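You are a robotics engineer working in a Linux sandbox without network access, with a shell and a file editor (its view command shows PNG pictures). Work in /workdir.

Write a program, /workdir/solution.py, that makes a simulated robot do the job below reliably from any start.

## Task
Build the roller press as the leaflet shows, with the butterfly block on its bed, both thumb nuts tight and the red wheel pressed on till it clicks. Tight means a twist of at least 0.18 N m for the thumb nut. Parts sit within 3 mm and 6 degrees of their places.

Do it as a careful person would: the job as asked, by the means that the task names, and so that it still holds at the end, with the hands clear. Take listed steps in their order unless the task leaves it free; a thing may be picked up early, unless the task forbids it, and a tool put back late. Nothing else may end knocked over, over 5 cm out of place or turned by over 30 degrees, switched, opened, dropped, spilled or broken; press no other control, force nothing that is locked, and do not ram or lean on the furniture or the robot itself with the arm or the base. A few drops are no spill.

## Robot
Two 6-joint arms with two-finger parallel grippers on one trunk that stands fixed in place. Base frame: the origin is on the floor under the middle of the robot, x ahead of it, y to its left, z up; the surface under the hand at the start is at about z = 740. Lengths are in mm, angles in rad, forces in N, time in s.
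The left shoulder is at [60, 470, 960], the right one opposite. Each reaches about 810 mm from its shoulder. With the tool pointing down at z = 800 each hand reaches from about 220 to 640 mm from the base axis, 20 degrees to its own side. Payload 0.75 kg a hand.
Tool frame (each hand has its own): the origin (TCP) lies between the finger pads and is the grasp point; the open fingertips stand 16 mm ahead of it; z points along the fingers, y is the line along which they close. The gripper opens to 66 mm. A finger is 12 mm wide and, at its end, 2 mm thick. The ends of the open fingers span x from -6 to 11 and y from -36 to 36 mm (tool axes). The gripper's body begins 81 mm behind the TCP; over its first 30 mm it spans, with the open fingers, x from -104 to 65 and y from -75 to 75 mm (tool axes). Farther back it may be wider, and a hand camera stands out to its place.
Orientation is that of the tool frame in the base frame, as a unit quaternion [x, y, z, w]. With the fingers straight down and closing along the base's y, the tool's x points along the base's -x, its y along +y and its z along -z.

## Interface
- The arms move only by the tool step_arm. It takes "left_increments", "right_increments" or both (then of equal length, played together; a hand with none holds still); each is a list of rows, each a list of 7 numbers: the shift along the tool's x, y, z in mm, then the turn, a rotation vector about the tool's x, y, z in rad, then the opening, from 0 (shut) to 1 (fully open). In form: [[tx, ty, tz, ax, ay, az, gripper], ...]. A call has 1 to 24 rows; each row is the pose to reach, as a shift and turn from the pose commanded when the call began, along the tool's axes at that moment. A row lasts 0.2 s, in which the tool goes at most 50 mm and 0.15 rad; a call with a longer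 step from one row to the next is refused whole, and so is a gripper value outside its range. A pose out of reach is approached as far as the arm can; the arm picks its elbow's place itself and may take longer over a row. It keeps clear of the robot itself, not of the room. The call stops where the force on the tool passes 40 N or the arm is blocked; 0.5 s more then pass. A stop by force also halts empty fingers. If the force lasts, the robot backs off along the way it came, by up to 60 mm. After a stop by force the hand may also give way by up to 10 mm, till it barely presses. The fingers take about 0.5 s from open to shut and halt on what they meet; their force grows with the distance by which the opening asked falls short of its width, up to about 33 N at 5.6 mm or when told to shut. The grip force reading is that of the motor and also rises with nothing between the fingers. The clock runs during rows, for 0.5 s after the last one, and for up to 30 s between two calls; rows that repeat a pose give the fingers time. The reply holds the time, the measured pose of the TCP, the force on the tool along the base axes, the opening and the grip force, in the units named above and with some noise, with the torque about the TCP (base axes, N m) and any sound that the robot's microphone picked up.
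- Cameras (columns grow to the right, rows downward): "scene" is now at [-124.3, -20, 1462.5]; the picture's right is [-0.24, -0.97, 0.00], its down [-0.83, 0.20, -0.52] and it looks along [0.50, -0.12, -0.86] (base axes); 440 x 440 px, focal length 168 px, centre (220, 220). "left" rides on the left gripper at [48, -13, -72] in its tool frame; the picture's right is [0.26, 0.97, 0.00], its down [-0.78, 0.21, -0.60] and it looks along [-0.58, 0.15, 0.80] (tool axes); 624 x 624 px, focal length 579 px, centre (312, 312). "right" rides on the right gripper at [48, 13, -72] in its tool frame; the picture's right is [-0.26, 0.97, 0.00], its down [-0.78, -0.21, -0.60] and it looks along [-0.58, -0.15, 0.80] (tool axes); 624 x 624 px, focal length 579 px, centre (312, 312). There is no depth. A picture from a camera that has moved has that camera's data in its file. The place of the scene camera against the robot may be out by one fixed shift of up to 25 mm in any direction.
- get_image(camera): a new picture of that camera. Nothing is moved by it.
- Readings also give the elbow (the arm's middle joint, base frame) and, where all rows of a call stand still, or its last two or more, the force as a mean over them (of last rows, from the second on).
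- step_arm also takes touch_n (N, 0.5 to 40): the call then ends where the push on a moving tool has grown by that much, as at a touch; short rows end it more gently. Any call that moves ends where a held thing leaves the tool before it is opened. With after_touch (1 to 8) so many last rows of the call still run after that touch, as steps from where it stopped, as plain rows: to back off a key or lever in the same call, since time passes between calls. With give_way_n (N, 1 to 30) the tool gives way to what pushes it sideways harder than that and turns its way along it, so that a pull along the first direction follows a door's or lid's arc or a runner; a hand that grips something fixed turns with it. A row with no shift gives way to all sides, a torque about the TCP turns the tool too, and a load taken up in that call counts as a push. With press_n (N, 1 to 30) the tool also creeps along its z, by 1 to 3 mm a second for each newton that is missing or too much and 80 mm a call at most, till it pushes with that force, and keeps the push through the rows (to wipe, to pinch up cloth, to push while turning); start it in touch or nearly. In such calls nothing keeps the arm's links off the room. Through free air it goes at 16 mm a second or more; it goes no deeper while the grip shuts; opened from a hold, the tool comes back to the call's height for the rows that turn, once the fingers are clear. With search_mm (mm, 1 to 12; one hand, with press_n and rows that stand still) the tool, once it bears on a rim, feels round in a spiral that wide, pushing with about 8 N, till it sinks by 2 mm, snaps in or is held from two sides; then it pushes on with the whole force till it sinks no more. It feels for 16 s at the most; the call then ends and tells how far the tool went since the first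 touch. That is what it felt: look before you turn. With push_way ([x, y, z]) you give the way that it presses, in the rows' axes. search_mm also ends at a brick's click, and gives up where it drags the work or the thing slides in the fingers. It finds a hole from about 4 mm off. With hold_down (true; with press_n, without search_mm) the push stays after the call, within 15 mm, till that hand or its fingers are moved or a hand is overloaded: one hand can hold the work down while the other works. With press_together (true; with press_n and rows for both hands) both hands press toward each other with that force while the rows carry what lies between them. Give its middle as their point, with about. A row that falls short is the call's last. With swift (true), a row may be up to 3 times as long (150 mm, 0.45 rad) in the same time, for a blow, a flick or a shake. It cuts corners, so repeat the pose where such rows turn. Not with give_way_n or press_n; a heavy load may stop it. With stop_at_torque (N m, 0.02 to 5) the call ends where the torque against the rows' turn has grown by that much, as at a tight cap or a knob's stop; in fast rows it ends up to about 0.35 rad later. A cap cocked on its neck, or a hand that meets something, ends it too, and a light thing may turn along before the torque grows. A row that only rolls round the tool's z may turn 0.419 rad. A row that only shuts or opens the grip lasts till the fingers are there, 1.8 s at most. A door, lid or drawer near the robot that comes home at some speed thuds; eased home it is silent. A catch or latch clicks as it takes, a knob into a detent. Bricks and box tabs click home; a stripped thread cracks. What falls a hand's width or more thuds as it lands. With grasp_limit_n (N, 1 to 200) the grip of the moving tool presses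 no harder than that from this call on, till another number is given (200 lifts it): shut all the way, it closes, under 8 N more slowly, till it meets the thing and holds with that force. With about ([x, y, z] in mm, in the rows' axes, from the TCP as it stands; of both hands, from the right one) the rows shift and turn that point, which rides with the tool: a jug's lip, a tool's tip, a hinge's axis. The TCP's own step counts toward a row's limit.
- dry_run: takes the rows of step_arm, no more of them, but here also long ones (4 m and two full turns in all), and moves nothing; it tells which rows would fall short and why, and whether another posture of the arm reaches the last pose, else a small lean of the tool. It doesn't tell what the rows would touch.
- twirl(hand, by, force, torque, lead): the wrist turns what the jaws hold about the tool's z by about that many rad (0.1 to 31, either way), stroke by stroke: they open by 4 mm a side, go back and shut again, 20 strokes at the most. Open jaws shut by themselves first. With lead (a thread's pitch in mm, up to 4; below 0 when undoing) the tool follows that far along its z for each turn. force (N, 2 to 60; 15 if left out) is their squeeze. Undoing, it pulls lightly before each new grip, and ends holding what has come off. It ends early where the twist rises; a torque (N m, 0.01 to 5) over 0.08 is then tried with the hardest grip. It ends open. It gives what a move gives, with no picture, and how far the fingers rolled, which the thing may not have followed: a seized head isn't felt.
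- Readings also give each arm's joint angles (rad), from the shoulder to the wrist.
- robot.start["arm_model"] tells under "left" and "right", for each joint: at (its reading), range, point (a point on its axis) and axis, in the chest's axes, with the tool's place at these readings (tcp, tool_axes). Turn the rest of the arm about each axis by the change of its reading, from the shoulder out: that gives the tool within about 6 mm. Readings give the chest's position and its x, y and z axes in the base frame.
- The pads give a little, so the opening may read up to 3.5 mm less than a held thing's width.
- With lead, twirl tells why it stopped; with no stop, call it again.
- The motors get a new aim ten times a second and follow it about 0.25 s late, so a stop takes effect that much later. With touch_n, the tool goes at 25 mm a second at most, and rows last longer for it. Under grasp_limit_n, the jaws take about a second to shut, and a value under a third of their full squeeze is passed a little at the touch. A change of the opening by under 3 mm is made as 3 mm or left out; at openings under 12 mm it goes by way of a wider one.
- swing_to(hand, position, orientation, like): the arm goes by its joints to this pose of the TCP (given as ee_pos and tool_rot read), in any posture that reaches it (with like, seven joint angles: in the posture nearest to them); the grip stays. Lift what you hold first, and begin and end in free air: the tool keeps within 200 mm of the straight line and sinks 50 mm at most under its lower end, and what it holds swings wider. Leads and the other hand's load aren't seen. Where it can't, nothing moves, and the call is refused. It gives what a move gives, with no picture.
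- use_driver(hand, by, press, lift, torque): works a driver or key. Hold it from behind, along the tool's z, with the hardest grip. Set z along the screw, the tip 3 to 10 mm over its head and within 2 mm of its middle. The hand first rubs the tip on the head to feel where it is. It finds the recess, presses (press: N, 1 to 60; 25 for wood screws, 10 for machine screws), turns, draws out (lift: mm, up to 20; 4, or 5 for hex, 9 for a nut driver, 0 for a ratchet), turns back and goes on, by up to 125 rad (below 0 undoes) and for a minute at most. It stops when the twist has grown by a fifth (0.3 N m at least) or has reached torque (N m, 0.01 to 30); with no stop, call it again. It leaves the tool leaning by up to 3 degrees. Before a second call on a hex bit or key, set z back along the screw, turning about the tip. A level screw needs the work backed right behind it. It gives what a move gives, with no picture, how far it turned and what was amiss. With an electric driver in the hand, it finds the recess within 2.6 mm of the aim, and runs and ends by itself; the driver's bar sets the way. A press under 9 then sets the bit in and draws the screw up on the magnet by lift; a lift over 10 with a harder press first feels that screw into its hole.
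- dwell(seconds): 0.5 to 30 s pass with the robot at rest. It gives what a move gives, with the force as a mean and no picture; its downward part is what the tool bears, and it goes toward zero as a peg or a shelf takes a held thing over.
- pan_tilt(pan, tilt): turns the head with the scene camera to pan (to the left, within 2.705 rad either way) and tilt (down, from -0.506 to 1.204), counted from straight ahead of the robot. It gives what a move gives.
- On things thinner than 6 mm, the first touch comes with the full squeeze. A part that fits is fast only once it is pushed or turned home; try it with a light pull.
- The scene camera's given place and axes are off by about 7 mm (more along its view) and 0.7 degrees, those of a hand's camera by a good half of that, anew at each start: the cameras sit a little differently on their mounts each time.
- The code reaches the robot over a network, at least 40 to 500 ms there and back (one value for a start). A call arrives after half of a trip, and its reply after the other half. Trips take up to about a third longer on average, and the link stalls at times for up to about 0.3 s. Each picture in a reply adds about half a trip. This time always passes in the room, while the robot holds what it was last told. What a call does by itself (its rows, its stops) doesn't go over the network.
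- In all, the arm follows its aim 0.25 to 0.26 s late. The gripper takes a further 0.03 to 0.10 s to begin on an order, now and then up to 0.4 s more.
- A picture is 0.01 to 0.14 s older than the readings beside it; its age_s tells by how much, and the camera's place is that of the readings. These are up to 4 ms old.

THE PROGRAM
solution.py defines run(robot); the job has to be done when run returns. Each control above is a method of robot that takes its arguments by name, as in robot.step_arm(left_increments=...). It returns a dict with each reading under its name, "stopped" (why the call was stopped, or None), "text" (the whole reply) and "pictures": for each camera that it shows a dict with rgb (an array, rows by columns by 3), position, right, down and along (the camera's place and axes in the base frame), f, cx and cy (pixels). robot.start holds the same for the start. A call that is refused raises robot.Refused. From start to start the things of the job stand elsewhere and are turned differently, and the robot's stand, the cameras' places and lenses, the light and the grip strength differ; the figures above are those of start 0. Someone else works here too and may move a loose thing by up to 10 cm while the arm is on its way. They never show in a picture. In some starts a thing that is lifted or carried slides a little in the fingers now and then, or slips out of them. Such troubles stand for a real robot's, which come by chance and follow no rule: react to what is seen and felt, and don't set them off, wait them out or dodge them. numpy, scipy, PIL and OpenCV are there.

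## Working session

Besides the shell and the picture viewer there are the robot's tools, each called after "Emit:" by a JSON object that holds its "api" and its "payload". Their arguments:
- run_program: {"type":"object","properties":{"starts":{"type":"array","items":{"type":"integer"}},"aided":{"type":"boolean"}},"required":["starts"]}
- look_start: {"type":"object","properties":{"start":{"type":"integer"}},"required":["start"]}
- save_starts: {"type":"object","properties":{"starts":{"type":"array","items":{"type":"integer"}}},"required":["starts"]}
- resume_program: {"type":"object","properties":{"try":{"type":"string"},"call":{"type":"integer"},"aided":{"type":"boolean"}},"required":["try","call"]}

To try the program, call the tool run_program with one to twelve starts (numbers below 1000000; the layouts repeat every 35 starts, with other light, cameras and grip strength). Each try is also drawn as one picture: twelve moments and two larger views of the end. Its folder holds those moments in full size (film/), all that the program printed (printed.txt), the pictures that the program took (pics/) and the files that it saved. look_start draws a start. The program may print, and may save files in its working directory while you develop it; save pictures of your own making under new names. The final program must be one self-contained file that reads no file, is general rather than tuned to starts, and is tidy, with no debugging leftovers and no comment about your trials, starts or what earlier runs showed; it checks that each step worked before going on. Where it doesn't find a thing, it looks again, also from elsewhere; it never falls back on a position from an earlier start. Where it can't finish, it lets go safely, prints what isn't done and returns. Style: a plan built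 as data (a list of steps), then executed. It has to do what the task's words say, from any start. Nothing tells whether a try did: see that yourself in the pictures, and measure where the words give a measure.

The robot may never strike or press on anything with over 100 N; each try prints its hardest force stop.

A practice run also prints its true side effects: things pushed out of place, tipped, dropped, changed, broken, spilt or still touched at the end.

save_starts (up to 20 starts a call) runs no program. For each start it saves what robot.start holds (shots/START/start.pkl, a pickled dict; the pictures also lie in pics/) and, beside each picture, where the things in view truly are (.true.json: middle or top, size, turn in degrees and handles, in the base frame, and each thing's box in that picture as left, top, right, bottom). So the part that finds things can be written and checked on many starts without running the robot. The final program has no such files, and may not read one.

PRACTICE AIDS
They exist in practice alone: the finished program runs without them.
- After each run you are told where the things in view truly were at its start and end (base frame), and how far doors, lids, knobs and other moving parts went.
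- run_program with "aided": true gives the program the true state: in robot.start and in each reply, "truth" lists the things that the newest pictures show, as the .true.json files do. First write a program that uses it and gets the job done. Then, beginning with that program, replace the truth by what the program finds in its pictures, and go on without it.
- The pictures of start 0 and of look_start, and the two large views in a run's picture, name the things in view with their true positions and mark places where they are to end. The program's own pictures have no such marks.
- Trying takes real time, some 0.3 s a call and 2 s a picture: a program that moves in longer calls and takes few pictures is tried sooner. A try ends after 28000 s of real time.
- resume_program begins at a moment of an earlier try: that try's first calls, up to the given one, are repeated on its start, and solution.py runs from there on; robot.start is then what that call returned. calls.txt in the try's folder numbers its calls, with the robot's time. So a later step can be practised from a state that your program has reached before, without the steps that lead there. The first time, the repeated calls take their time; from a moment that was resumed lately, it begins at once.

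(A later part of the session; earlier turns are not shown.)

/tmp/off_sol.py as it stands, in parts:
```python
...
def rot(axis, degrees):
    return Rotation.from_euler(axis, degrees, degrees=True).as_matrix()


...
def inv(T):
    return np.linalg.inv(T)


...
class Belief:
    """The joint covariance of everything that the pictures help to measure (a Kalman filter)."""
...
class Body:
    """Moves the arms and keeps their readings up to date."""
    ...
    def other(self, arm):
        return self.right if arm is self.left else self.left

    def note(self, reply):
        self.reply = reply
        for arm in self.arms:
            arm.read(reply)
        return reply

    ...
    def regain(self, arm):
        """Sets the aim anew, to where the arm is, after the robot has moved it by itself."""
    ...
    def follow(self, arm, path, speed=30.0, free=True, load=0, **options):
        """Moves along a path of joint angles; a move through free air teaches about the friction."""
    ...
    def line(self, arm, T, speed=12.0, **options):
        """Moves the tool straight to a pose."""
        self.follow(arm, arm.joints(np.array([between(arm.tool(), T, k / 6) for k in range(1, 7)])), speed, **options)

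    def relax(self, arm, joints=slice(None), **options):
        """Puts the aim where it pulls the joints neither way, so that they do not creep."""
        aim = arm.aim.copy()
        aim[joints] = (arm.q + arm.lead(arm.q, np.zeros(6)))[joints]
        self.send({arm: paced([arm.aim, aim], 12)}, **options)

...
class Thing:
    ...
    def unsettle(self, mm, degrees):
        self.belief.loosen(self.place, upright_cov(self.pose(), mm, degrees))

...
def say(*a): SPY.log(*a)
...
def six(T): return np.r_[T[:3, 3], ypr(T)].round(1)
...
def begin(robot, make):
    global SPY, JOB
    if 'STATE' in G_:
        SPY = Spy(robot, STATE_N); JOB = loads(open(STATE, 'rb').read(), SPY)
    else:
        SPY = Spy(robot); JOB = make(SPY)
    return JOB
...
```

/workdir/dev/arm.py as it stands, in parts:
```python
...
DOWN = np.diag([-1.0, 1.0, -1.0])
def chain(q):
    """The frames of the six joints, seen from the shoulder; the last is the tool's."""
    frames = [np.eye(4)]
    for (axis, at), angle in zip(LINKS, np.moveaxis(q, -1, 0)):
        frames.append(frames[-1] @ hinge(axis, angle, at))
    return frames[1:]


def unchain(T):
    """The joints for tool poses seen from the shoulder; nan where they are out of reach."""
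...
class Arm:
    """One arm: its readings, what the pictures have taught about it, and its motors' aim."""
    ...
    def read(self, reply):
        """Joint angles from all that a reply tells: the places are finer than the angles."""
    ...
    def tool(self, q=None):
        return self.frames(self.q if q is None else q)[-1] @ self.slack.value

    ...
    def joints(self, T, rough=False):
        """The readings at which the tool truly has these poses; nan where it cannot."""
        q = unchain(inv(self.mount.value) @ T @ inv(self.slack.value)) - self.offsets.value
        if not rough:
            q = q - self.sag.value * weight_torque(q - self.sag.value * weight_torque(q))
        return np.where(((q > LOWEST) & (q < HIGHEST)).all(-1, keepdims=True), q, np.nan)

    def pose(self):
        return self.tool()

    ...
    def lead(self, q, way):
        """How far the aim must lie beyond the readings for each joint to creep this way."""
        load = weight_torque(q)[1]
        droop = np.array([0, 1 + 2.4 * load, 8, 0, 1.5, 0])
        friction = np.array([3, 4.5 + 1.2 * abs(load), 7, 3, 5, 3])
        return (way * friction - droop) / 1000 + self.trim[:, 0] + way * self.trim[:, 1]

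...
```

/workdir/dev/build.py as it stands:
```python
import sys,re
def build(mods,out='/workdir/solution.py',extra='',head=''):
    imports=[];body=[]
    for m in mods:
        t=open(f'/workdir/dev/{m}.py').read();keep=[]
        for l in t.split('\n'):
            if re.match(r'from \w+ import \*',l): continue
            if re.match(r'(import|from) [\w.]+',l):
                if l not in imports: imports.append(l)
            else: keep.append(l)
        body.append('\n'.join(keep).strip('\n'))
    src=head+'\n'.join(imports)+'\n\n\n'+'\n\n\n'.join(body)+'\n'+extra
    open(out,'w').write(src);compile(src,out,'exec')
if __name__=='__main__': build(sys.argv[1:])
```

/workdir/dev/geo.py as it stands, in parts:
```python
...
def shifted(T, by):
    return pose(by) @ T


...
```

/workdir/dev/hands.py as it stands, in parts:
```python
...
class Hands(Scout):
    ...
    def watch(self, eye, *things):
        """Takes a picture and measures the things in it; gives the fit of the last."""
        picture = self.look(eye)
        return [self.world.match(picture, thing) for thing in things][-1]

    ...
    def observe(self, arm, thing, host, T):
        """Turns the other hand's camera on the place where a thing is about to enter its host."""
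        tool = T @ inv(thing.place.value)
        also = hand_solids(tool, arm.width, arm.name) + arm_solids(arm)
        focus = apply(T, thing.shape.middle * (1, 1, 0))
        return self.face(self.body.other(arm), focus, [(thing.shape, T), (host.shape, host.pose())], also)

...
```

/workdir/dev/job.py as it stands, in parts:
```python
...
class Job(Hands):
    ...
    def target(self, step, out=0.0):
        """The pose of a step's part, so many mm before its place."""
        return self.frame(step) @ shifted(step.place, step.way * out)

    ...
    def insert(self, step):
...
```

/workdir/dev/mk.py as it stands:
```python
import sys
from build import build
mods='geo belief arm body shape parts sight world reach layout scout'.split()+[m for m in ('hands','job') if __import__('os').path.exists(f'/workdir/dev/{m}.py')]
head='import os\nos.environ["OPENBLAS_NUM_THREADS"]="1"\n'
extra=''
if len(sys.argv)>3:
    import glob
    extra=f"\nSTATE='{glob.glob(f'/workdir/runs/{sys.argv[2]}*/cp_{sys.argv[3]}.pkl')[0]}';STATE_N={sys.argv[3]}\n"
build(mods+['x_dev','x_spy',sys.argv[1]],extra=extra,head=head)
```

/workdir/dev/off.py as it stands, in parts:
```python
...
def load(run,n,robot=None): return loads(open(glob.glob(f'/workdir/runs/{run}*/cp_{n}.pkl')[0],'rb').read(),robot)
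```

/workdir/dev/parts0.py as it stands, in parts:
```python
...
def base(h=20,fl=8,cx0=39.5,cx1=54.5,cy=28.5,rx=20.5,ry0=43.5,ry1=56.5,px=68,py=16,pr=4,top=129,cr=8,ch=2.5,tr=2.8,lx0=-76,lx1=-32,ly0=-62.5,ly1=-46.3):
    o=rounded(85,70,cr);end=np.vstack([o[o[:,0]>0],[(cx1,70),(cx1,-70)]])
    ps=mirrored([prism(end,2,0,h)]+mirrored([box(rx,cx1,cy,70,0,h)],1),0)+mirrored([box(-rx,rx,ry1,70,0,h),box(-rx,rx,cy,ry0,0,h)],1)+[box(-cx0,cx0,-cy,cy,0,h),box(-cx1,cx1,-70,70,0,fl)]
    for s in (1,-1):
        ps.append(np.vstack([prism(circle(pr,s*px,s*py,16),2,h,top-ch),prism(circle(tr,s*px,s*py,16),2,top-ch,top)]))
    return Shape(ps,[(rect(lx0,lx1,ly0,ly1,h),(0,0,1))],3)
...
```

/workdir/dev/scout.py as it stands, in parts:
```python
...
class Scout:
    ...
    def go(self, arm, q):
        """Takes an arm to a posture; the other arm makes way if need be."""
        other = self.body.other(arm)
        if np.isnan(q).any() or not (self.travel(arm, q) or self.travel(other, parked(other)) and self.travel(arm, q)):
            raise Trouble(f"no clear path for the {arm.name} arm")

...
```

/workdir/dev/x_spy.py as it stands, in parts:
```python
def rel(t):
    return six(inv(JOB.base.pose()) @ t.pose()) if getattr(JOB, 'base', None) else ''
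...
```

```bash
cd /workdir/dev; ls ../runs/01[123]*; cat > /tmp/t.py <<'E'
from body import *
import pickle,glob
np.set_printoptions(precision=1, suppress=True, linewidth=220)
log=pickle.load(open('/workdir/runs/013_start2/log.pkl','rb'))
st=pickle.load(open('/workdir/shots/2/start.pkl','rb'))
b=Belief();A=[Arm(n,b,st) for n in('left','right')]
f=lambda v:' '.join(f'{x:5.1f}' for x in v)
last=None
for i,(tag,l,r,rep) in enumerate(log):
    q0=[a.q.copy() for a in A]
    for a in A:a.read(rep)
    if i%28>=3 and i%28<20 and i<56: print(tag,' || '.join(f((a.q-q)*1e3)+' |'+f(a.force)+' |'+f(10*np.array(rep[a.name+'_torque'])) for a,q in zip(A,q0)))
print(A[0].q,A[1].q)
E
python3 - < /tmp/t.py
```

```text
../runs/011_start2:
calls.txt
film
film.png
pics
printed.txt
solution.py

../runs/012_start2:
calls.txt
film
film.png
log.pkl
pics
printed.txt
solution.py

../runs/013_start2:
calls.txt
film
film.png
log.pkl
pics
printed.txt
solution.py
x|z   0.1  -0.1  -0.0   0.1   0.2  -0.0 |  5.6  -6.5  -0.2 |  1.8   1.1   0.3 ||   0.1  -0.1   1.2   0.0  -0.5   0.0 |  0.5   0.5   1.6 | -0.1   1.4  -0.1
x|z   0.9  -1.1   5.7  -2.2  -4.1  -0.0 |  7.0  -6.7  -0.1 |  1.7   1.2   0.2 ||   0.4   0.7   0.7   0.3  -0.5   0.0 | -0.9  -1.7   0.9 |  0.2   0.9  -0.1
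x|z   0.0  -0.2   0.1   0.0   0.3  -0.0 |  7.4  -6.4  -0.2 |  1.2   1.2   0.5 ||  -0.0   0.5  -0.1   0.0   0.1   0.0 | -3.1  -0.9   1.8 |  0.0   0.9   0.2
x|z  -0.8  -1.2   0.9   0.7  -0.4   0.0 |  5.7  -6.4   0.7 |  1.3   0.9  -0.2 ||  -0.1   1.2  -0.3  -0.3   0.4   0.0 | -2.1  -1.4   1.1 | -0.5   1.6   0.1
x|z  -0.2  -1.5   1.4   0.4  -1.2  -0.0 |  5.4  -6.0   0.6 |  0.9   0.9   0.1 ||  -0.0   0.8   0.9  -0.0  -2.1   0.0 | -4.0  -2.2   0.0 |  0.6   0.4  -0.1
x|z   0.1  -0.1  -0.0   0.1   0.2  -0.0 |  5.6  -5.3  -0.1 |  1.5   0.7  -0.2 ||  -0.1   0.0  -0.1  -0.0  -0.2   0.0 | -3.8  -1.9   0.9 |  0.5   0.6  -0.4
x|z   1.2  -0.6   0.6  -0.8  -0.2   0.0 |  4.7  -5.8  -0.2 |  1.2   1.0  -0.2 ||  -0.1   0.8  -0.6   0.2   0.3   0.0 | -3.9  -1.6   0.0 |  0.3   0.5  -0.2
x|z   0.0  -0.5   0.4   0.0   0.1  -0.0 |  4.7  -5.2  -0.3 |  0.9   0.9  -0.2 ||   0.1   0.1   0.0   0.1  -0.1   0.0 | -1.3  -0.6   2.0 | -0.3   1.7   0.0
x|z   0.0  -0.5   0.5  -0.0  -0.3   0.0 |  5.4  -5.5   0.2 |  1.0   0.9   0.1 ||   0.5   0.5  -0.1  -1.6   0.1   0.0 | -1.4   0.4   0.8 | -0.3   1.5  -0.3
x|z   0.0  -0.9   1.4   0.0   0.5  -0.0 |  6.6  -5.8  -0.5 |  1.3   1.3   0.2 ||  -0.1   0.1   0.2  -0.1   0.0   0.0 | -2.2  -0.2   0.5 | -0.5   1.3  -0.1
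x|z  -0.1  -0.1  -0.0  -0.1   0.2   0.0 |  6.5  -6.2  -0.2 |  1.1   0.9  -0.2 ||   0.2  -0.0   0.1   0.1   0.1   0.0 | -0.9  -0.9   1.3 | -0.4   1.2  -0.1
x|z  -0.9  -2.4   5.6   0.6  -2.5  -0.0 |  6.5  -7.1   0.2 |  1.7   1.6   0.0 ||   0.1   0.2   0.3   0.0  -2.1   0.0 |  3.3   0.5   2.9 | -0.5   1.7  -0.1
x|z   1.0  -1.7   1.6  -1.0  -1.8   0.0 |  6.0  -7.0   0.6 |  1.2   1.4   0.6 ||   0.1   0.2   0.4   0.0  -0.0   0.0 |  2.4   1.6   2.3 | -0.5   1.7   0.2
x|z   0.0  -0.2  -0.0   0.0   0.4  -0.0 |  5.4  -6.6   0.8 |  1.3   0.9   0.0 ||  -0.1   0.0   1.0  -0.1  -1.0   0.0 |  1.5   1.5   3.1 | -0.5   1.6   0.1
x|z   0.4  -2.0   2.2   0.3   0.4  -0.0 |  6.7  -7.7  -0.4 |  1.5   1.1   0.0 ||   0.0   0.2   0.2  -0.0  -0.1   0.0 |  0.8   0.2   1.6 | -0.3   1.5   0.0
x|z   0.1  -0.2   0.7   0.1   0.1   0.0 |  6.6  -7.3   0.5 |  1.2   1.4   0.0 ||   0.1   0.1   0.3   0.0   0.0   0.0 |  0.2   0.5   1.4 | -0.6   1.3  -0.1
x|z  -0.9  -0.8   0.5   0.9  -0.2  -0.0 |  7.0  -6.8   0.1 |  1.4   0.9   0.4 ||   0.2   0.2   0.5   0.2   0.0   0.0 |  1.7   0.1   2.0 | -0.9   1.4  -0.3
pitch|wrist  -0.1  -0.1  -0.2  -0.1  -0.1   0.0 | -4.6   3.6  -1.2 | -1.3  -0.8  -0.4 ||   0.0   0.1   0.1  -0.0  -0.1   0.0 | -2.4  -1.1  -0.7 |  0.5  -1.9   0.1
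pitch|wrist   0.1   0.3  -0.9   0.1   0.3  -0.0 | -4.1   4.5  -1.0 | -1.6  -0.7  -0.1 ||  -0.4   0.7  -0.6   0.4   0.4   0.0 | -3.4  -2.1   0.1 |  0.1  -1.5   0.0
pitch|wrist  -0.0   0.1  -0.2  -0.0  -0.2   0.0 | -3.8   4.0  -0.5 | -1.4  -0.9  -0.2 ||  -0.4   0.1   0.1   0.5  -0.1   0.0 | -0.1  -0.5   0.9 | -0.2  -0.6   0.2
pitch|wrist  -0.1  -0.1  -0.2  -0.1  -0.1   0.0 | -3.2   4.4  -1.2 | -1.3  -0.7   0.2 ||  -0.1   0.0   0.3  -0.0   0.2   0.0 | -1.3  -0.2   0.7 | -0.3  -0.5   0.2
pitch|wrist   0.1   0.5  -0.0   0.1   1.5   0.0 | -3.9   5.0  -0.7 | -1.6  -1.6   0.2 ||   0.2   0.1   0.5  -3.8   5.2   0.0 | -4.7  -1.4  -0.3 |  1.2  -1.4   0.1
pitch|wrist  -0.9   1.5  -1.1   1.0   1.6   0.0 | -5.5   5.5  -1.8 | -1.2  -1.2   0.2 ||   0.8   0.7  -0.6  -0.9   0.4   0.0 | -3.3  -1.4  -0.5 |  1.4  -1.4   0.2
pitch|wrist   0.6   1.2  -1.4  -0.6   0.5  -0.0 | -4.6   4.0  -2.1 | -1.2  -0.9   0.0 ||   0.0   0.1   0.1  -0.0  -0.1   0.0 | -3.8  -2.3   0.1 |  1.3  -1.2   0.0
pitch|wrist   0.2   2.0  -3.8  -0.2   5.7  -0.0 | -4.8   6.4  -1.5 | -1.2  -1.4  -0.4 ||   0.0   0.3  -0.4   0.0   1.2   0.0 | -0.5  -0.3   1.3 |  0.8  -0.3  -0.4
pitch|wrist  -0.0   0.3  -1.1   0.0   0.3   0.0 | -5.6   5.0  -1.5 | -1.0  -1.6  -0.2 ||   0.5   0.2   0.1  -0.5   0.2   0.0 | -1.4  -0.4   0.3 |  0.9  -0.5   0.3
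pitch|wrist  -0.0  -0.0  -0.3  -0.0  -0.2   0.0 | -5.4   4.7  -1.2 | -1.1  -1.2   0.0 ||   0.0   0.1   0.1  -0.0  -0.1   0.0 |  0.1   0.0   0.6 |  0.4   0.1  -0.1
pitch|wrist  -0.0   0.5  -1.2   0.0   0.9   0.0 | -4.0   3.8  -1.8 | -1.0  -1.1   0.0 ||   0.1  -0.1   0.6   0.0  -0.2   0.0 | -0.1   0.3   1.1 |  0.5   0.0  -0.3
pitch|wrist   0.0  -0.2   0.1   0.0   0.3   0.0 | -4.8   4.6  -0.9 | -1.3  -1.2   0.0 ||   0.1  -0.1   0.6   0.1   0.6   0.0 |  0.0   0.8  -0.4 |  0.4  -2.0   0.2
pitch|wrist   0.0   0.0   0.0   0.0   0.0   0.0 | -3.7   4.7  -0.7 | -1.4  -1.3   0.0 ||  -0.1   0.0   0.3  -0.0   0.2   0.0 |  0.1  -0.7  -0.1 |  0.5  -1.9  -0.1
pitch|wrist   0.1   1.4  -0.8   0.1   1.7  -0.0 | -5.9   5.5  -0.7 | -1.3  -1.6   0.0 ||   0.1   0.2   0.1   0.0   1.7   0.0 |  3.1   2.2   1.4 | -0.2  -0.7   0.3
pitch|wrist   0.1   1.4  -1.6  -0.2   2.4   0.0 | -4.6   4.6  -1.9 | -1.3  -1.1  -0.1 ||  -0.1  -0.2   1.1  -0.0  -0.4   0.0 |  3.5   1.2   1.2 | -0.5  -0.6  -0.2
pitch|wrist  -0.0   0.1  -0.2  -0.0  -0.2  -0.0 | -4.5   3.7  -1.1 | -1.4  -1.7  -0.2 ||  -0.2   0.4   0.4  -0.1  -0.4   0.0 |  3.5   1.5   0.8 | -0.2  -0.5  -0.2
pitch|wrist  -0.1   1.0  -1.2   0.3   0.6  -0.0 | -3.7   4.3  -1.3 | -1.3  -1.4   0.0 ||  -0.8   0.0   0.3   2.2   0.2   0.0 |  1.8   0.8   0.4 |  0.4  -1.6   0.1
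[-0.7  0.4  1.3  0.   1.5  0. ] [0.5 0.5 1.3 0.  1.4 0.1]
```

```bash
cd /workdir/dev; cat > x_noise.py <<'E'
def run(robot):
    B=Body(robot);L,R=B.arms;log=[]
    for a,s in ((L,1.),(R,-.6)):
        B.regain(a)
        B.follow(a,[a.joints(pose(a.shoulder[:3,3]*[1,1,0]+rot('z',-s*45)@[480,0,0]+[0,0,960],rot('z',-s*45)@DOWN))])
        B.relax(a)
    def rec(tag,rep):
        B.note(rep);log.append((tag,rep['clock'],[(a.q.copy(),a.aim.copy(),a.force,np.array(rep[a.name+'_torque'])) for a in B.arms]))
    z=[0,0,0,0,0,0,1]
    for i in range(8): rec('dwell',robot.dwell(seconds=1))
    for i in range(14): rec('zeroL',robot.step_arm(left_increments=[z]))
    for i in range(14): rec('zeroL3',robot.step_arm(left_increments=[z]*3))
    for i in range(14): rec('tinyR',robot.step_arm(right_increments=[[0,0,0.01*(-1)**i,0,0,0,1]]))
    for i in range(14): rec('backR',robot.step_arm(right_increments=[[0,0,3,0,0,0,1],z]))
    for i in range(6): rec('dwell',robot.dwell(seconds=1))
    for i in range(10):
        T=R.shoulder@chain(R.aim)[-1]
        rec('swingR',robot.swing_to(hand='right',position=T[:3,3].tolist(),orientation=Rotation.from_matrix(T[:3,:3]).as_quat().tolist(),like=np.insert(R.aim*R.signs,2,0).tolist()))
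    import pickle;pickle.dump(log,open('log.pkl','wb'))
E
python3 build.py geo belief arm body x_noise
```

```text
(no output)
```

Emit:
{"api": "run_program", "payload": {"starts": [2]}}

```text
start 2: the program ran to its end; ended at 121 s after 86 calls; force stops 0; side effects: none; picture: runs/023_start2/film.png
truly, at the start (base frame, mm): press base middle [449.0, 3.0, 805.0], turned 178.0 degrees; slotted cheek middle [552.0, 320.0, 796.0], turned -90.0 degrees; brass bearing middle [304.0, 205.0, 756.0], turned -54.0 degrees; pressure block middle [480.0, -463.0, 756.0], turned -170.0 degrees; bed rest middle [577.0, 160.0, 777.0], turned -90.0 degrees; slotted cheek middle [552.0, 255.0, 796.0], turned -90.0 degrees; brass bearing middle [316.0, 364.0, 754.0], turned 124.0 degrees; pressure block middle [386.0, -341.0, 759.0], turned -15.0 degrees; bed rest middle [522.0, 160.0, 777.0], turned -90.0 degrees; drive roller middle [457.0, 252.0, 761.0], turned 179.0 degrees; top roller middle [397.0, 270.0, 761.0], turned -179.0 degrees; press bed middle [500.0, -198.0, 754.0], turned -145.0 degrees; butterfly printing block middle [735.0, -359.0, 747.0], turned -25.0 degrees; press bridge middle [497.0, -332.0, 758.0], turned 0.0 degrees; thumb nut middle [341.0, -194.0, 751.0], turned -150.0 degrees; thumb nut middle [399.0, -460.0, 752.0], turned -97.0 degrees
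truly, at the end (base frame, mm): press base middle [449.0, 3.0, 805.0], turned 178.0 degrees; slotted cheek middle [552.0, 320.0, 796.0], turned -90.0 degrees; brass bearing middle [304.0, 205.0, 756.0], turned -54.0 degrees; pressure block middle [480.0, -463.0, 756.0], turned -170.0 degrees; bed rest middle [577.0, 160.0, 777.0], turned -90.0 degrees; slotted cheek middle [552.0, 255.0, 796.0], turned -90.0 degrees; brass bearing middle [316.0, 364.0, 754.0], turned 124.0 degrees; pressure block middle [386.0, -341.0, 759.0], turned -15.0 degrees; bed rest middle [522.0, 160.0, 777.0], turned -90.0 degrees; drive roller middle [457.0, 252.0, 761.0], turned 179.0 degrees; top roller middle [397.0, 270.0, 761.0], turned -179.0 degrees; press bed middle [500.0, -198.0, 754.0], turned -145.0 degrees; butterfly printing block middle [735.0, -359.0, 747.0], turned -25.0 degrees; press bridge middle [497.0, -332.0, 758.0], turned 0.0 degrees; thumb nut middle [341.0, -194.0, 751.0], turned -150.0 degrees; thumb nut middle [399.0, -460.0, 752.0], turned -97.0 degrees
```

```bash
cd /workdir/dev; cat > /tmp/t.py <<'E'
import pickle,glob,numpy as np
log=pickle.load(open(glob.glob('/workdir/runs/023*/log.pkl')[0],'rb'))
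f=lambda v:' '.join(f'{x:5.1f}' for x in v)
for tag,t,A in log:
    print(f'{tag:7s}{t:5.1f}',' || '.join(f((aim-q)*1e3)+' |'+f(F)+' |'+f(10*M) for q,aim,F,M in (A[:1] if tag[:4]=='zero' or t<20 else A[1:])))
E
python3 - < /tmp/t.py
```

```text
dwell   13.2  -0.6 -17.2  -6.5  -1.8  -2.1   1.2 | -0.3  -0.5  -0.4 | -0.4  -0.4   0.2
dwell   15.1  -0.6 -17.0  -6.3  -1.8  -2.2   1.2 | -0.3  -0.1  -0.6 | -0.4  -0.5  -0.1
dwell   17.0  -0.6 -16.9  -6.2  -1.8  -2.2   1.2 |  0.6  -0.8  -1.1 | -0.8  -0.5   0.2
dwell   18.9  -0.6 -16.8  -6.0  -1.8  -2.3   1.2 |  0.0  -0.5  -0.2 | -0.5  -0.3   0.2
dwell   20.8   1.2 -19.1  -5.0  -0.4  -2.7  -0.0 |  0.2   0.0   0.3 |  0.1  -0.8  -0.1
dwell   22.7   1.2 -19.1  -5.0  -0.4  -2.7  -0.0 | -0.4  -0.3  -0.6 | -0.2  -0.8   0.0
dwell   24.5   1.2 -19.0  -4.9  -0.4  -2.8  -0.0 |  0.0   0.0  -0.6 |  0.1  -0.7   0.0
dwell   26.4   1.1 -18.9  -4.9  -0.5  -2.9  -0.0 |  0.3  -0.1   0.6 | -0.1  -0.4   0.0
zeroL   27.6  -0.2 -16.3  -6.1  -1.6  -2.3   1.2 | -0.4   0.2   1.0 |  0.0  -0.6  -0.2
zeroL   28.7  -0.2 -16.2  -6.0  -1.6  -2.3   1.2 | -0.2   0.3  -1.0 | -0.3  -0.2  -0.2
zeroL   29.9  -0.2 -16.2  -6.0  -1.6  -2.3   1.2 |  0.1  -1.4   0.3 | -0.2  -0.7   0.1
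zeroL   31.0  -0.2 -16.1  -5.9  -1.6  -2.4   1.2 |  1.7  -1.0   0.5 | -0.3  -0.3   0.2
zeroL   32.0  -0.2 -16.1  -5.9  -1.6  -2.4   1.2 |  0.0  -0.3  -0.2 |  0.2   0.3  -0.1
zeroL   33.2  -0.2 -16.1  -5.9  -1.6  -2.4   1.2 |  0.0   0.1  -0.5 | -0.1  -0.1   0.1
zeroL   34.3  -0.2 -16.0  -5.8  -1.6  -2.4   1.2 |  0.2  -0.4  -1.1 | -0.1  -0.5   0.3
zeroL   35.6  -0.2 -16.0  -5.8  -1.6  -2.4   1.2 |  1.2  -0.4   0.5 |  0.0  -0.1   0.1
zeroL   36.7  -0.1 -16.0  -5.7  -1.5  -2.3   1.2 | -0.5  -0.2  -0.1 |  0.2  -0.3   0.1
zeroL   37.9  -0.2 -15.9  -5.4  -1.6  -2.3   1.2 | -0.1   0.1  -0.9 | -0.2  -0.1   0.0
zeroL   38.9  -0.2 -15.9  -5.4  -1.6  -2.3   1.2 |  0.4  -0.6  -0.5 |  0.0  -0.3  -0.1
zeroL   40.0  -0.2 -15.9  -5.4  -1.6  -2.3   1.2 |  0.4   0.2  -0.2 |  0.0  -0.3   0.1
zeroL   41.1  -0.2 -15.9  -5.4  -1.6  -2.3   1.2 |  0.3   0.1   0.0 |  0.1  -0.1  -0.5
zeroL   42.2  -0.1 -15.8  -5.4  -1.5  -2.5   1.2 |  0.4  -0.3  -0.4 | -0.1  -0.2   0.2
zeroL3  43.7  -0.0 -14.8  -6.2  -1.6  -2.0   1.2 |  0.7  -0.2   0.7 |  0.1  -0.1   0.3
zeroL3  45.2  -0.0 -14.8  -6.2  -1.6  -2.0   1.2 |  0.4  -0.6   0.0 |  0.0   0.3   0.1
zeroL3  46.8  -0.0 -14.8  -6.2  -1.6  -2.0   1.2 |  0.5  -0.3   0.0 |  0.2   0.0   0.0
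zeroL3  48.3  -0.0 -14.8  -6.1  -1.6  -2.1   1.2 |  0.2   0.3  -0.2 |  0.1  -0.2   0.0
zeroL3  49.8  -0.0 -14.8  -6.1  -1.6  -2.1   1.2 | -0.2   0.2  -0.5 |  0.1   0.1   0.1
zeroL3  51.4  -0.0 -14.8  -6.1  -1.6  -2.1   1.2 |  0.2  -0.5  -1.1 |  0.0   0.1  -0.2
zeroL3  52.8  -0.0 -14.7  -6.0  -1.6  -2.1   1.2 |  0.9  -0.5  -0.5 | -0.3  -0.1   0.0
zeroL3  54.3  -0.0 -14.7  -6.0  -1.6  -2.1   1.2 | -0.2   0.3  -0.2 | -0.2  -0.2   0.2
zeroL3  55.8  -0.0 -14.7  -6.0  -1.6  -2.1   1.2 |  0.7  -0.3   0.3 | -0.2  -0.3   0.1
zeroL3  57.3  -0.0 -14.7  -6.0  -1.6  -2.1   1.2 | -0.4  -0.8   0.0 | -0.1  -0.7  -0.1
zeroL3  58.8  -0.0 -14.7  -6.0  -1.6  -2.1   1.2 |  0.5   0.1   0.7 |  0.0  -0.5   0.1
zeroL3  60.5   0.2 -14.7  -6.0  -1.8  -2.1   1.2 |  0.0   0.0   0.4 | -0.3  -0.1  -0.1
zeroL3  62.1   0.2 -14.8  -5.4  -1.8  -3.5   1.2 |  0.1  -0.2  -0.4 | -0.1   0.1  -0.3
zeroL3  63.6   0.2 -14.8  -5.4  -1.8  -3.5   1.2 |  0.4  -0.4   0.1 |  0.0  -0.1  -0.3
tinyR   64.7   0.7 -18.0  -5.1  -2.1  -4.1  -0.0 | -0.2   0.6  -0.4 |  0.2  -0.1  -0.1
tinyR   65.8   0.7 -18.0  -5.1  -2.1  -4.1  -0.0 |  0.8  -0.3  -0.2 |  0.3  -0.2  -0.5
tinyR   67.0   0.7 -18.0  -5.1  -2.1  -4.1  -0.0 | -0.4   0.7  -0.2 | -0.3  -0.3  -0.5
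tinyR   68.2   0.7 -18.0  -5.1  -2.1  -4.1  -0.0 |  0.6  -0.2  -0.3 | -0.2  -0.4  -0.2
tinyR   69.2   0.7 -18.0  -5.1  -2.1  -4.1  -0.0 |  0.6  -0.5  -0.3 |  0.1   0.2   0.0
tinyR   70.3   0.7 -18.0  -5.1  -2.1  -4.1  -0.0 | -0.7   0.6   0.1 |  0.1   0.1   0.2
tinyR   71.5   0.7 -18.0  -5.1  -2.1  -4.1  -0.0 |  0.6  -0.1  -0.6 | -0.1   0.0  -0.1
tinyR   72.5   0.7 -17.9  -5.0  -2.1  -4.2  -0.0 | -0.4   0.6  -0.4 |  0.0   0.0   0.0
tinyR   73.7   0.7 -17.9  -5.0  -2.1  -4.2  -0.0 | -0.7  -0.3  -0.1 |  0.0  -0.3  -0.1
tinyR   74.7   0.7 -17.9  -5.0  -2.1  -4.2  -0.0 |  0.1  -0.5   0.3 |  0.0   0.1   0.3
tinyR   76.0   0.7 -17.9  -5.0  -2.1  -4.2  -0.0 |  0.3   0.2  -0.2 | -0.1  -0.1  -0.4
tinyR   77.1   0.7 -17.9  -5.0  -2.1  -4.2  -0.0 |  0.4   0.8   0.6 |  0.2  -0.3   0.0
tinyR   78.2   0.7 -17.9  -5.0  -2.1  -4.2  -0.0 |  0.7  -0.7   1.0 |  0.1  -0.1   0.2
tinyR   79.4   0.7 -17.9  -5.0  -2.1  -4.2  -0.0 |  0.1  -0.6  -1.3 | -0.1   0.2   0.0
backR   80.7   0.6 -17.9  -4.9  -2.2  -4.1  -0.0 |  0.9   1.1   0.1 | -0.3   0.3  -0.3
backR   82.0   0.7 -17.9  -5.0  -2.1  -4.2  -0.0 | -4.1  -2.2  -1.5 |  0.8  -1.8   0.2
backR   83.3   0.8 -17.6  -5.0  -2.0  -2.7  -0.0 | -2.3  -1.0  -1.2 |  0.9  -1.6   0.3
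backR   84.6   0.8 -18.0  -3.6  -2.0  -4.5  -0.0 | -1.9  -2.5  -0.9 |  0.7  -1.6   0.0
backR   85.9   0.8 -17.9  -4.0  -2.1  -3.0  -0.0 | -1.6   0.0  -1.0 |  0.2  -0.3   0.2
backR   87.3   0.8 -17.9  -4.0  -2.1  -3.0  -0.0 | -1.5  -0.9   0.4 |  0.2  -0.5  -0.5
backR   88.6   0.8 -17.9  -3.9  -2.0  -2.8  -0.0 | -2.5  -0.2  -0.4 |  0.5  -0.6  -0.2
backR   89.9   0.8 -18.1  -3.8  -2.1  -2.5  -0.0 |  1.4   1.0   1.2 |  0.0  -0.5  -0.4
backR   91.2   0.8 -17.8  -4.8  -2.0  -1.2  -0.0 |  1.9   0.4   0.4 |  0.7  -0.8   0.2
backR   92.6   0.8 -17.8  -4.8  -2.0  -1.2  -0.0 | -3.1  -1.8  -1.9 |  0.6  -1.4  -0.3
backR   93.9   0.8 -18.2  -3.9  -2.0  -4.4  -0.0 | -5.2  -0.6  -1.6 |  1.2  -1.8  -0.2
backR   95.1   0.8 -18.1  -3.8  -2.0  -4.5  -0.0 | -2.3  -1.8  -0.3 |  0.3  -1.2   0.0
backR   96.5   0.8 -18.1  -3.8  -2.0  -4.5  -0.0 |  0.9   0.7  -0.5 |  0.0  -1.0   0.0
backR   97.8   1.0 -18.1  -3.7  -1.9  -4.4  -0.0 | -1.9  -1.2  -0.9 |  0.6  -1.6  -0.2
dwell   99.7   1.0 -17.9  -3.5  -1.9  -4.5  -0.0 | -1.6  -0.9  -1.0 |  0.7  -0.9  -0.2
dwell  101.6   1.0 -17.9  -3.3  -1.8  -4.4  -0.0 | -1.3  -1.5  -0.4 |  0.4  -1.2  -0.3
dwell  103.5   1.0 -18.2  -2.5  -1.8  -4.9  -0.0 | -2.6  -0.4  -0.8 |  0.6  -1.5   0.1
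dwell  105.4   1.1 -18.2  -1.7  -1.8  -6.2  -0.0 | -1.1  -0.9  -1.0 |  0.4  -1.3   0.0
dwell  107.3   1.2 -18.0  -1.4  -1.7  -6.4  -0.0 | -1.8  -1.4  -0.3 |  0.4  -1.2  -0.3
dwell  109.2   1.3 -17.9  -1.2  -1.7  -6.3  -0.0 | -0.5  -1.2  -0.5 |  0.2  -0.9  -0.3
swingR 110.3   1.3 -17.9  -1.2  -1.7  -6.3  -0.0 |  2.9   1.7   0.3 | -0.1   0.0  -0.3
swingR 111.5   1.3 -17.8  -1.4  -1.6  -6.6  -0.0 |  2.6   0.5   1.1 | -0.3   0.6  -0.2
swingR 112.5   1.3 -17.9  -1.6  -1.7  -6.7  -0.0 |  2.5   1.2   1.1 |  0.1   0.5   0.1
swingR 113.7   1.3 -18.0  -1.7  -1.7  -6.6  -0.0 |  2.7   2.3   0.6 | -0.5   0.5   0.3
swingR 114.8   1.2 -17.9  -1.8  -1.7  -6.8  -0.0 |  1.3   1.6   1.0 | -0.1   0.1  -0.4
swingR 115.9   1.3 -18.0  -2.0  -1.6  -6.8  -0.0 |  1.8   1.2   0.9 |  0.3   0.3  -0.3
swingR 117.0   1.3 -17.7  -2.7  -1.6  -6.3  -0.0 |  2.1   0.2   0.5 | -0.1   0.3   0.5
swingR 118.1   1.3 -17.7  -2.8  -1.7  -6.5  -0.0 |  1.0   0.5  -0.4 | -0.2   0.1   0.0
swingR 119.2   1.3 -17.8  -3.0  -1.7  -6.4  -0.0 |  1.4   1.0   0.2 | -0.1   0.6   0.2
swingR 120.4   1.3 -17.8  -3.0  -1.7  -6.4  -0.0 |  1.7  -0.1   0.9 | -0.2   0.1  -0.4
```

```bash
cd /workdir/dev; cat > x_noise.py <<'E'
def run(robot):
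    B=Body(robot);L,R=B.arms;log=[]
    for a,s in ((R,-.6),):
        B.regain(a)
        B.follow(a,[a.joints(pose(a.shoulder[:3,3]*[1,1,0]+rot('z',-s*45)@[540,0,0]+[0,0,860],rot('z',-s*45)@DOWN))])
        B.regain(a)
    def rec(tag,rep):
        B.note(rep);log.append((tag,rep['clock'],[(a.q.copy(),a.aim.copy(),a.force,np.array(rep[a.name+'_torque'])) for a in B.arms]))
    z=[0,0,0,0,0,0,1]
    def swing(aim):
        R.aim=aim;T=R.shoulder@chain(R.aim)[-1]
        return robot.swing_to(hand='right',position=T[:3,3].tolist(),orientation=Rotation.from_matrix(T[:3,:3]).as_quat().tolist(),like=np.insert(R.aim*R.signs,2,0).tolist())
    a0=R.aim.copy();T0=chain(a0)[-1]
    for i in range(6):
        swing(unchain(T0@pose((0,0,3))));rec('sw3',swing(a0))
    for d in (.03,.1,.3,1):
        for i in range(7): rec(f'b{d}',robot.step_arm(right_increments=[[0,0,d,0,0,0,1],z,z,z]))
        rec('reset',swing(a0))
    q0=R.q.copy();q1=R.joints(shifted(R.tool(),(0,0,14)))
    lo=q0+R.lead(q0,np.sign(q0-q1));hi=q1+R.lead(q1,np.sign(q1-q0))
    for i in range(5):
        rec('hi',swing(hi));rec('lo',swing(lo))
    for i in range(10): rec('el+',swing(R.aim+[0,0,.001,0,0,0]))
    for i in range(10): rec('wa+',swing(R.aim+[.001,0,0,0,0,0]))
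    import pickle;pickle.dump(log,open('log.pkl','wb'))
E
python3 build.py geo belief arm body x_noise
```

```text
(no output)
```

Emit:
{"api": "run_program", "payload": {"starts": [2]}}

```text
start 2: the program ran to its end; ended at 106 s after 77 calls; force stops 0; side effects: none; picture: runs/024_start2/film.png
truly, at the start (base frame, mm): press base middle [449.0, 3.0, 805.0], turned 178.0 degrees; slotted cheek middle [552.0, 320.0, 796.0], turned -90.0 degrees; brass bearing middle [304.0, 205.0, 756.0], turned -54.0 degrees; pressure block middle [480.0, -463.0, 756.0], turned -170.0 degrees; bed rest middle [577.0, 160.0, 777.0], turned -90.0 degrees; slotted cheek middle [552.0, 255.0, 796.0], turned -90.0 degrees; brass bearing middle [316.0, 364.0, 754.0], turned 124.0 degrees; pressure block middle [386.0, -341.0, 759.0], turned -15.0 degrees; bed rest middle [522.0, 160.0, 777.0], turned -90.0 degrees; drive roller middle [457.0, 252.0, 761.0], turned 179.0 degrees; top roller middle [397.0, 270.0, 761.0], turned -179.0 degrees; press bed middle [500.0, -198.0, 754.0], turned -145.0 degrees; butterfly printing block middle [735.0, -359.0, 747.0], turned -25.0 degrees; press bridge middle [497.0, -332.0, 758.0], turned 0.0 degrees; thumb nut middle [341.0, -194.0, 751.0], turned -150.0 degrees; thumb nut middle [399.0, -460.0, 752.0], turned -97.0 degrees
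truly, at the end (base frame, mm): press base middle [449.0, 3.0, 805.0], turned 178.0 degrees; slotted cheek middle [552.0, 320.0, 796.0], turned -90.0 degrees; brass bearing middle [304.0, 205.0, 756.0], turned -54.0 degrees; pressure block middle [480.0, -463.0, 756.0], turned -170.0 degrees; bed rest middle [577.0, 160.0, 777.0], turned -90.0 degrees; slotted cheek middle [552.0, 255.0, 796.0], turned -90.0 degrees; brass bearing middle [316.0, 364.0, 754.0], turned 124.0 degrees; pressure block middle [386.0, -341.0, 759.0], turned -15.0 degrees; bed rest middle [522.0, 160.0, 777.0], turned -90.0 degrees; drive roller middle [457.0, 252.0, 761.0], turned 179.0 degrees; top roller middle [397.0, 270.0, 761.0], turned -179.0 degrees; press bed middle [500.0, -198.0, 754.0], turned -145.0 degrees; press bridge middle [497.0, -332.0, 758.0], turned 0.0 degrees; thumb nut middle [341.0, -194.0, 751.0], turned -150.0 degrees; thumb nut middle [399.0, -460.0, 752.0], turned -97.0 degrees; hand wheel middle [392.0, 146.0, 771.0], turned 167.0 degrees
```

```bash
cd /workdir/dev; cat > /tmp/t.py <<'E'
import pickle,glob,numpy as np
log=pickle.load(open(glob.glob('/workdir/runs/024*/log.pkl')[0],'rb'))
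f=lambda v:' '.join(f'{x:5.1f}' for x in v)
q0=log[0][2][1][0];print(q0)
for tag,t,A in log:
    print(f'{tag:6s}{t:5.1f}',' || '.join(f((q-q0)[:5]*1e3)+' |'+f((aim-q)[:5]*1e3)+' |'+f(F) for q,aim,F,M in A[1:]))
E
python3 - < /tmp/t.py
```

```text
[ 4.69164474e-01  7.63895048e-01  1.06732989e+00  2.40545032e-04
  1.30344339e+00 -2.00000000e-03]
sw3     7.8   0.0   0.0   0.0   0.0   0.0 |  1.6 -24.8  -8.6  -0.0   7.1 |  6.0   2.1  -1.5
sw3    10.1   0.0  -1.2   1.5  -0.1  -0.2 |  1.6 -23.6 -10.1   0.0   7.3 |  1.0   1.8  -1.4
sw3    12.4   0.2  -1.4   1.5   0.1  -0.0 |  1.4 -23.5 -10.1  -0.1   7.1 |  2.8   0.2  -1.7
sw3    14.7   0.2  -1.6   1.4   0.1   0.3 |  1.4 -23.3 -10.0  -0.2   6.8 |  2.1   0.7  -1.9
sw3    16.9   0.3  -2.0   2.3   0.2   0.0 |  1.3 -22.8 -10.9  -0.2   7.1 |  1.8   1.0  -1.4
sw3    19.2   0.3  -2.1   2.2   0.2   0.1 |  1.3 -22.7 -10.8  -0.2   7.0 |  2.0   0.9  -1.1
b0.03  21.0   0.6  -2.6   2.7   0.5   0.4 |  1.0 -22.2 -11.3  -0.5   6.8 |  2.2   1.1  -1.0
b0.03  22.7   0.6  -2.8   2.5   0.5   0.5 |  1.0 -22.0 -11.1  -0.5   6.6 |  1.8   1.3  -0.7
b0.03  24.4   0.7  -2.8   2.7   0.5   0.7 |  0.9 -22.0 -11.2  -0.6   6.5 |  5.2   2.2  -0.4
b0.03  26.1   0.6  -3.3   3.6   0.5   0.5 |  1.0 -21.5 -12.2  -0.5   6.7 |  4.3   2.1  -0.8
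b0.03  27.8   0.7  -3.8   3.9   0.5   0.6 |  0.9 -21.1 -12.5  -0.6   6.6 |  4.3   2.2  -1.0
b0.03  29.5   0.6  -4.7   5.1   0.5   0.4 |  1.0 -20.1 -13.7  -0.5   6.8 |  4.6   1.5  -1.3
b0.03  31.2   0.6  -4.8   5.0   0.5   0.4 |  1.0 -20.0 -13.6  -0.5   6.7 |  2.7   1.0   0.1
reset  32.3   0.5  -4.8   4.9   0.4   0.4 |  1.1 -20.1 -13.5  -0.4   6.8 |  2.6   1.8  -0.8
b0.1   34.0   0.5  -5.0   5.3   0.4   0.2 |  1.1 -19.8 -13.9  -0.4   6.9 |  2.4   1.9  -0.8
b0.1   35.7   0.5  -5.1   4.7   0.4   0.6 |  1.1 -19.8 -13.3  -0.4   6.5 | -2.4  -0.8  -1.5
b0.1   37.4   1.0  -6.0   5.0   0.0   0.4 |  0.6 -18.9 -13.6  -0.1   6.8 | -1.8  -1.6  -0.6
b0.1   39.1   1.1  -6.3   4.5   0.1   1.5 |  0.5 -18.6 -13.1  -0.1   5.7 | -2.1  -1.3  -0.8
b0.1   40.9   1.0  -6.2   3.3   0.0   2.0 |  0.6 -18.7 -11.9  -0.1   5.1 | -1.0  -0.7  -0.5
b0.1   42.6   0.8  -6.5   2.8  -0.1   2.1 |  0.8 -18.3 -11.4   0.1   5.0 | -1.9  -0.5  -1.2
b0.1   44.3   0.8  -6.6   2.8  -0.1   2.2 |  0.8 -18.2 -11.4   0.1   4.9 | -1.7  -0.2  -0.5
reset  45.4   0.8  -6.7   2.7  -0.1   2.3 |  0.8 -18.1 -11.3   0.1   4.9 |  5.1   1.4  -0.4
b0.3   47.1   0.8  -6.8   2.6  -0.1   2.4 |  0.8 -18.1 -11.2   0.1   4.8 | -1.3  -0.2  -0.2
b0.3   48.9   0.8  -6.9   2.4  -0.2   2.3 |  0.8 -18.0 -11.0   0.2   4.9 | -1.6  -0.8  -0.7
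b0.3   50.6   0.8  -6.9   2.3  -0.2   2.4 |  0.8 -17.9 -10.9   0.2   4.8 | -3.0  -1.2  -1.3
b0.3   52.2   0.8  -7.2   2.1  -0.2   2.6 |  0.8 -17.6 -10.7   0.2   4.6 |  2.8   1.9   0.3
b0.3   53.9   0.8  -7.3   2.2  -0.1   2.7 |  0.8 -17.6 -10.8   0.1   4.4 |  3.1   1.0  -0.7
b0.3   55.6   0.8  -7.3   2.2  -0.1   2.7 |  0.8 -17.6 -10.8   0.1   4.4 |  2.8   1.9   0.1
b0.3   57.4   0.9  -7.4   1.9  -0.1   2.7 |  0.7 -17.5 -10.5   0.1   4.5 | -3.4  -1.5  -0.8
reset  58.5   0.9  -7.5   1.8  -0.1   2.7 |  0.7 -17.4 -10.4   0.1   4.4 |  4.0   1.9  -0.3
b1     60.2   0.9  -7.6   2.0  -0.1   2.6 |  0.7 -17.3 -10.6   0.1   4.6 |  3.0   1.9   0.4
b1     62.0   0.8  -7.6   2.2  -0.1   2.8 |  0.8 -17.2 -10.8   0.1   4.3 |  2.2   1.6  -0.9
b1     63.7   0.9  -7.6   2.3  -0.1   3.0 |  0.7 -17.2 -10.9   0.1   4.2 |  2.6   2.0   0.2
b1     65.5   0.9  -8.0   3.3  -0.0   2.6 |  0.7 -16.8 -11.9   0.0   4.5 |  4.0   1.8   0.5
b1     67.3   0.8  -7.9   3.4  -0.1   2.6 |  0.8 -16.9 -12.0   0.1   4.5 |  4.1   1.1  -0.3
b1     69.0   0.6  -8.9   4.5   1.4   2.3 |  1.1 -15.9 -13.1  -1.4   4.8 |  3.1   0.8   0.2
b1     70.6   0.6  -8.9   4.5   1.4   2.3 |  1.1 -15.9 -13.1  -1.4   4.8 |  1.0   1.0  -0.5
reset  71.8   0.6  -9.1   4.6   1.5   2.6 |  1.0 -15.8 -13.2  -1.5   4.6 |  1.2   0.8  -0.6
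hi     72.9   1.2 -19.0 -18.9  -0.0  45.7 | -1.8 -43.3  -7.8  -1.5  -2.8 |  1.0   0.0  -4.1
lo     74.1   0.3 -14.0   6.0   7.2   2.2 |  4.4  -5.3   0.9  -2.8  -4.6 |  2.2   0.5   2.1
hi     75.2   0.3 -27.2  -4.3   0.0  34.0 | -0.9 -35.1 -22.4  -1.6   9.0 | -0.2   0.0  -4.2
lo     76.4   3.0 -11.1   3.2   1.3   4.0 |  1.7  -8.1   3.6   3.1  -6.5 |  2.1   1.3   2.9
hi     77.5   2.0 -20.8 -15.1   0.4  42.2 | -2.6 -41.6 -11.6  -2.0   0.8 |  0.4   0.4  -3.7
lo     78.7   2.2 -11.0   3.0   1.6   5.3 |  2.4  -8.3   3.9   2.8  -7.7 |  1.5   0.5   2.7
hi     79.8   1.6 -21.6 -15.1  -0.1  43.7 | -2.2 -40.7 -11.5  -1.5  -0.7 |  1.4   0.2  -3.3
lo     81.0   2.3 -13.4   6.0   1.5   3.3 |  2.4  -5.9   0.9   3.0  -5.8 |  2.0   1.6   2.6
hi     82.1   1.3 -22.0 -13.2   1.5  42.7 | -1.9 -40.4 -13.5  -3.1   0.2 |  1.1   0.9  -3.8
lo     83.3   0.9 -16.9  13.0   5.3  -3.5 |  3.8  -2.4  -6.1  -0.8   1.0 |  1.9   1.4   2.7
el+    84.4   0.8 -15.4  13.7   4.7  -2.9 |  3.8  -3.9  -5.8  -0.3   0.4 |  2.1   0.6   2.2
el+    85.5   0.9 -15.2  14.2   4.8  -2.8 |  3.7  -4.1  -5.3  -0.4   0.3 |  1.1   0.0   2.0
el+    86.6   3.0 -11.3  14.7   2.0  -4.3 |  1.7  -7.9  -4.8   2.4   1.8 | -3.8  -1.9   0.8
el+    87.7   3.4 -11.5  16.0   1.7  -4.7 |  1.2  -7.8  -5.1   2.8   2.3 |  0.5   1.0   2.0
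el+    88.8   3.4 -11.3  16.3   2.7  -4.6 |  1.3  -8.0  -4.4   1.8   2.2 | -0.1  -0.5   1.0
el+    90.0   3.3 -11.1  16.6   2.6  -4.8 |  1.3  -8.2  -3.7   1.9   2.4 |  1.6   0.9   2.0
el+    91.2   3.3 -10.8  17.7   2.6  -5.1 |  1.3  -8.5  -3.8   1.9   2.6 |  1.7   1.2   2.0
el+    92.3   3.3 -10.6  18.2   2.6  -4.9 |  1.3  -8.7  -3.3   1.9   2.5 |  1.5   2.3   1.8
el+    93.4   3.6 -10.4  19.7   2.8  -4.9 |  1.1  -8.9  -3.8   1.6   2.4 |  3.0   1.0   1.9
el+    94.5   3.5 -10.5  23.4   2.8  -4.9 |  1.1  -8.8  -6.6   1.7   2.5 |  2.3   3.1   2.1
wa+    95.6   3.1  -9.7  23.2   3.4  -4.4 |  2.6  -9.6  -6.3   1.1   2.0 |  1.1  -0.2   2.4
wa+    96.7   4.0 -10.2  26.1   3.1  -6.4 |  2.6  -9.1  -9.2   1.3   4.0 |  3.4   1.6   2.1
wa+    97.8   3.6  -9.9  26.6   4.0  -6.4 |  4.1  -9.4  -9.7   0.5   3.9 |  3.5   1.3   1.8
wa+    98.9   6.0  -9.7  27.0   4.2  -1.6 |  2.7  -9.6 -10.1   0.2  -0.9 | -7.7  -3.4   0.1
wa+   100.0   6.1  -9.5  26.4   4.3  -1.5 |  3.6  -9.8  -9.5   0.2  -0.9 | -6.0  -3.7  -1.3
wa+   101.2   7.1  -9.2  25.6   4.8  -1.8 |  3.6 -10.1  -8.7  -0.4  -0.7 | -4.7  -2.3   0.5
wa+   102.2   8.3  -9.1  25.4   5.2  -0.0 |  3.4 -10.2  -8.6  -0.8  -2.4 | -5.0  -3.1   0.5
wa+   103.4   9.4  -8.8  25.2   4.2  -0.2 |  3.3 -10.5  -8.3   0.3  -2.3 | -4.5  -2.1   0.1
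wa+   104.4  10.3  -7.5  23.0   4.4   0.6 |  3.4 -11.8  -6.1   0.1  -3.0 | -5.5  -2.3  -0.3
wa+   105.5  11.7  -7.3  23.2   4.9   0.5 |  3.0 -12.0  -6.3  -0.5  -3.0 | -4.2  -2.6   0.8
```

```bash
cd /workdir/dev
cat > x_rep.py <<'E'
def run(robot):
    S = begin(robot, Job); B = S.body
    st = S.steps[6]; thing = st.thing; arm = thing.carrier; eye = B.other(arm)
    S.go(arm, arm.joints(S.target(st, st.travel + 14) @ inv(thing.place.value)))
    S.observe(arm, thing, S.base, S.target(st, st.travel + 4))
    def look():
        thing.unsettle(0.5, 1); S.base.unsettle((0.5, 0.5, 0), (0, 0, 0.5))
        for e in (arm, eye): S.watch(e, S.base, thing)
    look()
    for off, mm, n in (((2, 0), 4, 10), ((0, 2), 4, 10), ((-2, -2), 4, 10), ((3, -2), 6, 10), ((0, -3), 6, 6), ((-2, 1.5), 3, 6)):
        say('TRY', off, mm, n)
        goal = lambda up: S.base.pose() @ shifted(st.place, (*off, st.travel + up)) @ inv(thing.place.value)
        B.line(arm, goal(3), 5); B.relax(arm)
        say('  at', rel(thing), arm.force)
        way = arm.tool()[:3, :3].T @ (0, 0, -1.0)
        r = B.note(S.robot.step_arm(**{arm.name + '_increments': [[0, 0, 0, 0, 0, 0, 0]]}, press_n=n, search_mm=mm, push_way=way.tolist()))
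        say('  after', rel(thing), arm.force, '|'.join(l for l in r['text'].split('\n') if not l.startswith(('left_', 'right_', 'chest', 'head', 'clock'))))
        B.regain(arm); say('  regained', rel(thing), arm.force)
        look(); say('  base', six(S.base.pose()))
        B.line(arm, shifted(arm.tool(), (0, 0, 36 - rel(thing)[2])), 5, free=False)
        look()
E
python3 mk.py x_rep 021 439
```

```text
(no output)
```

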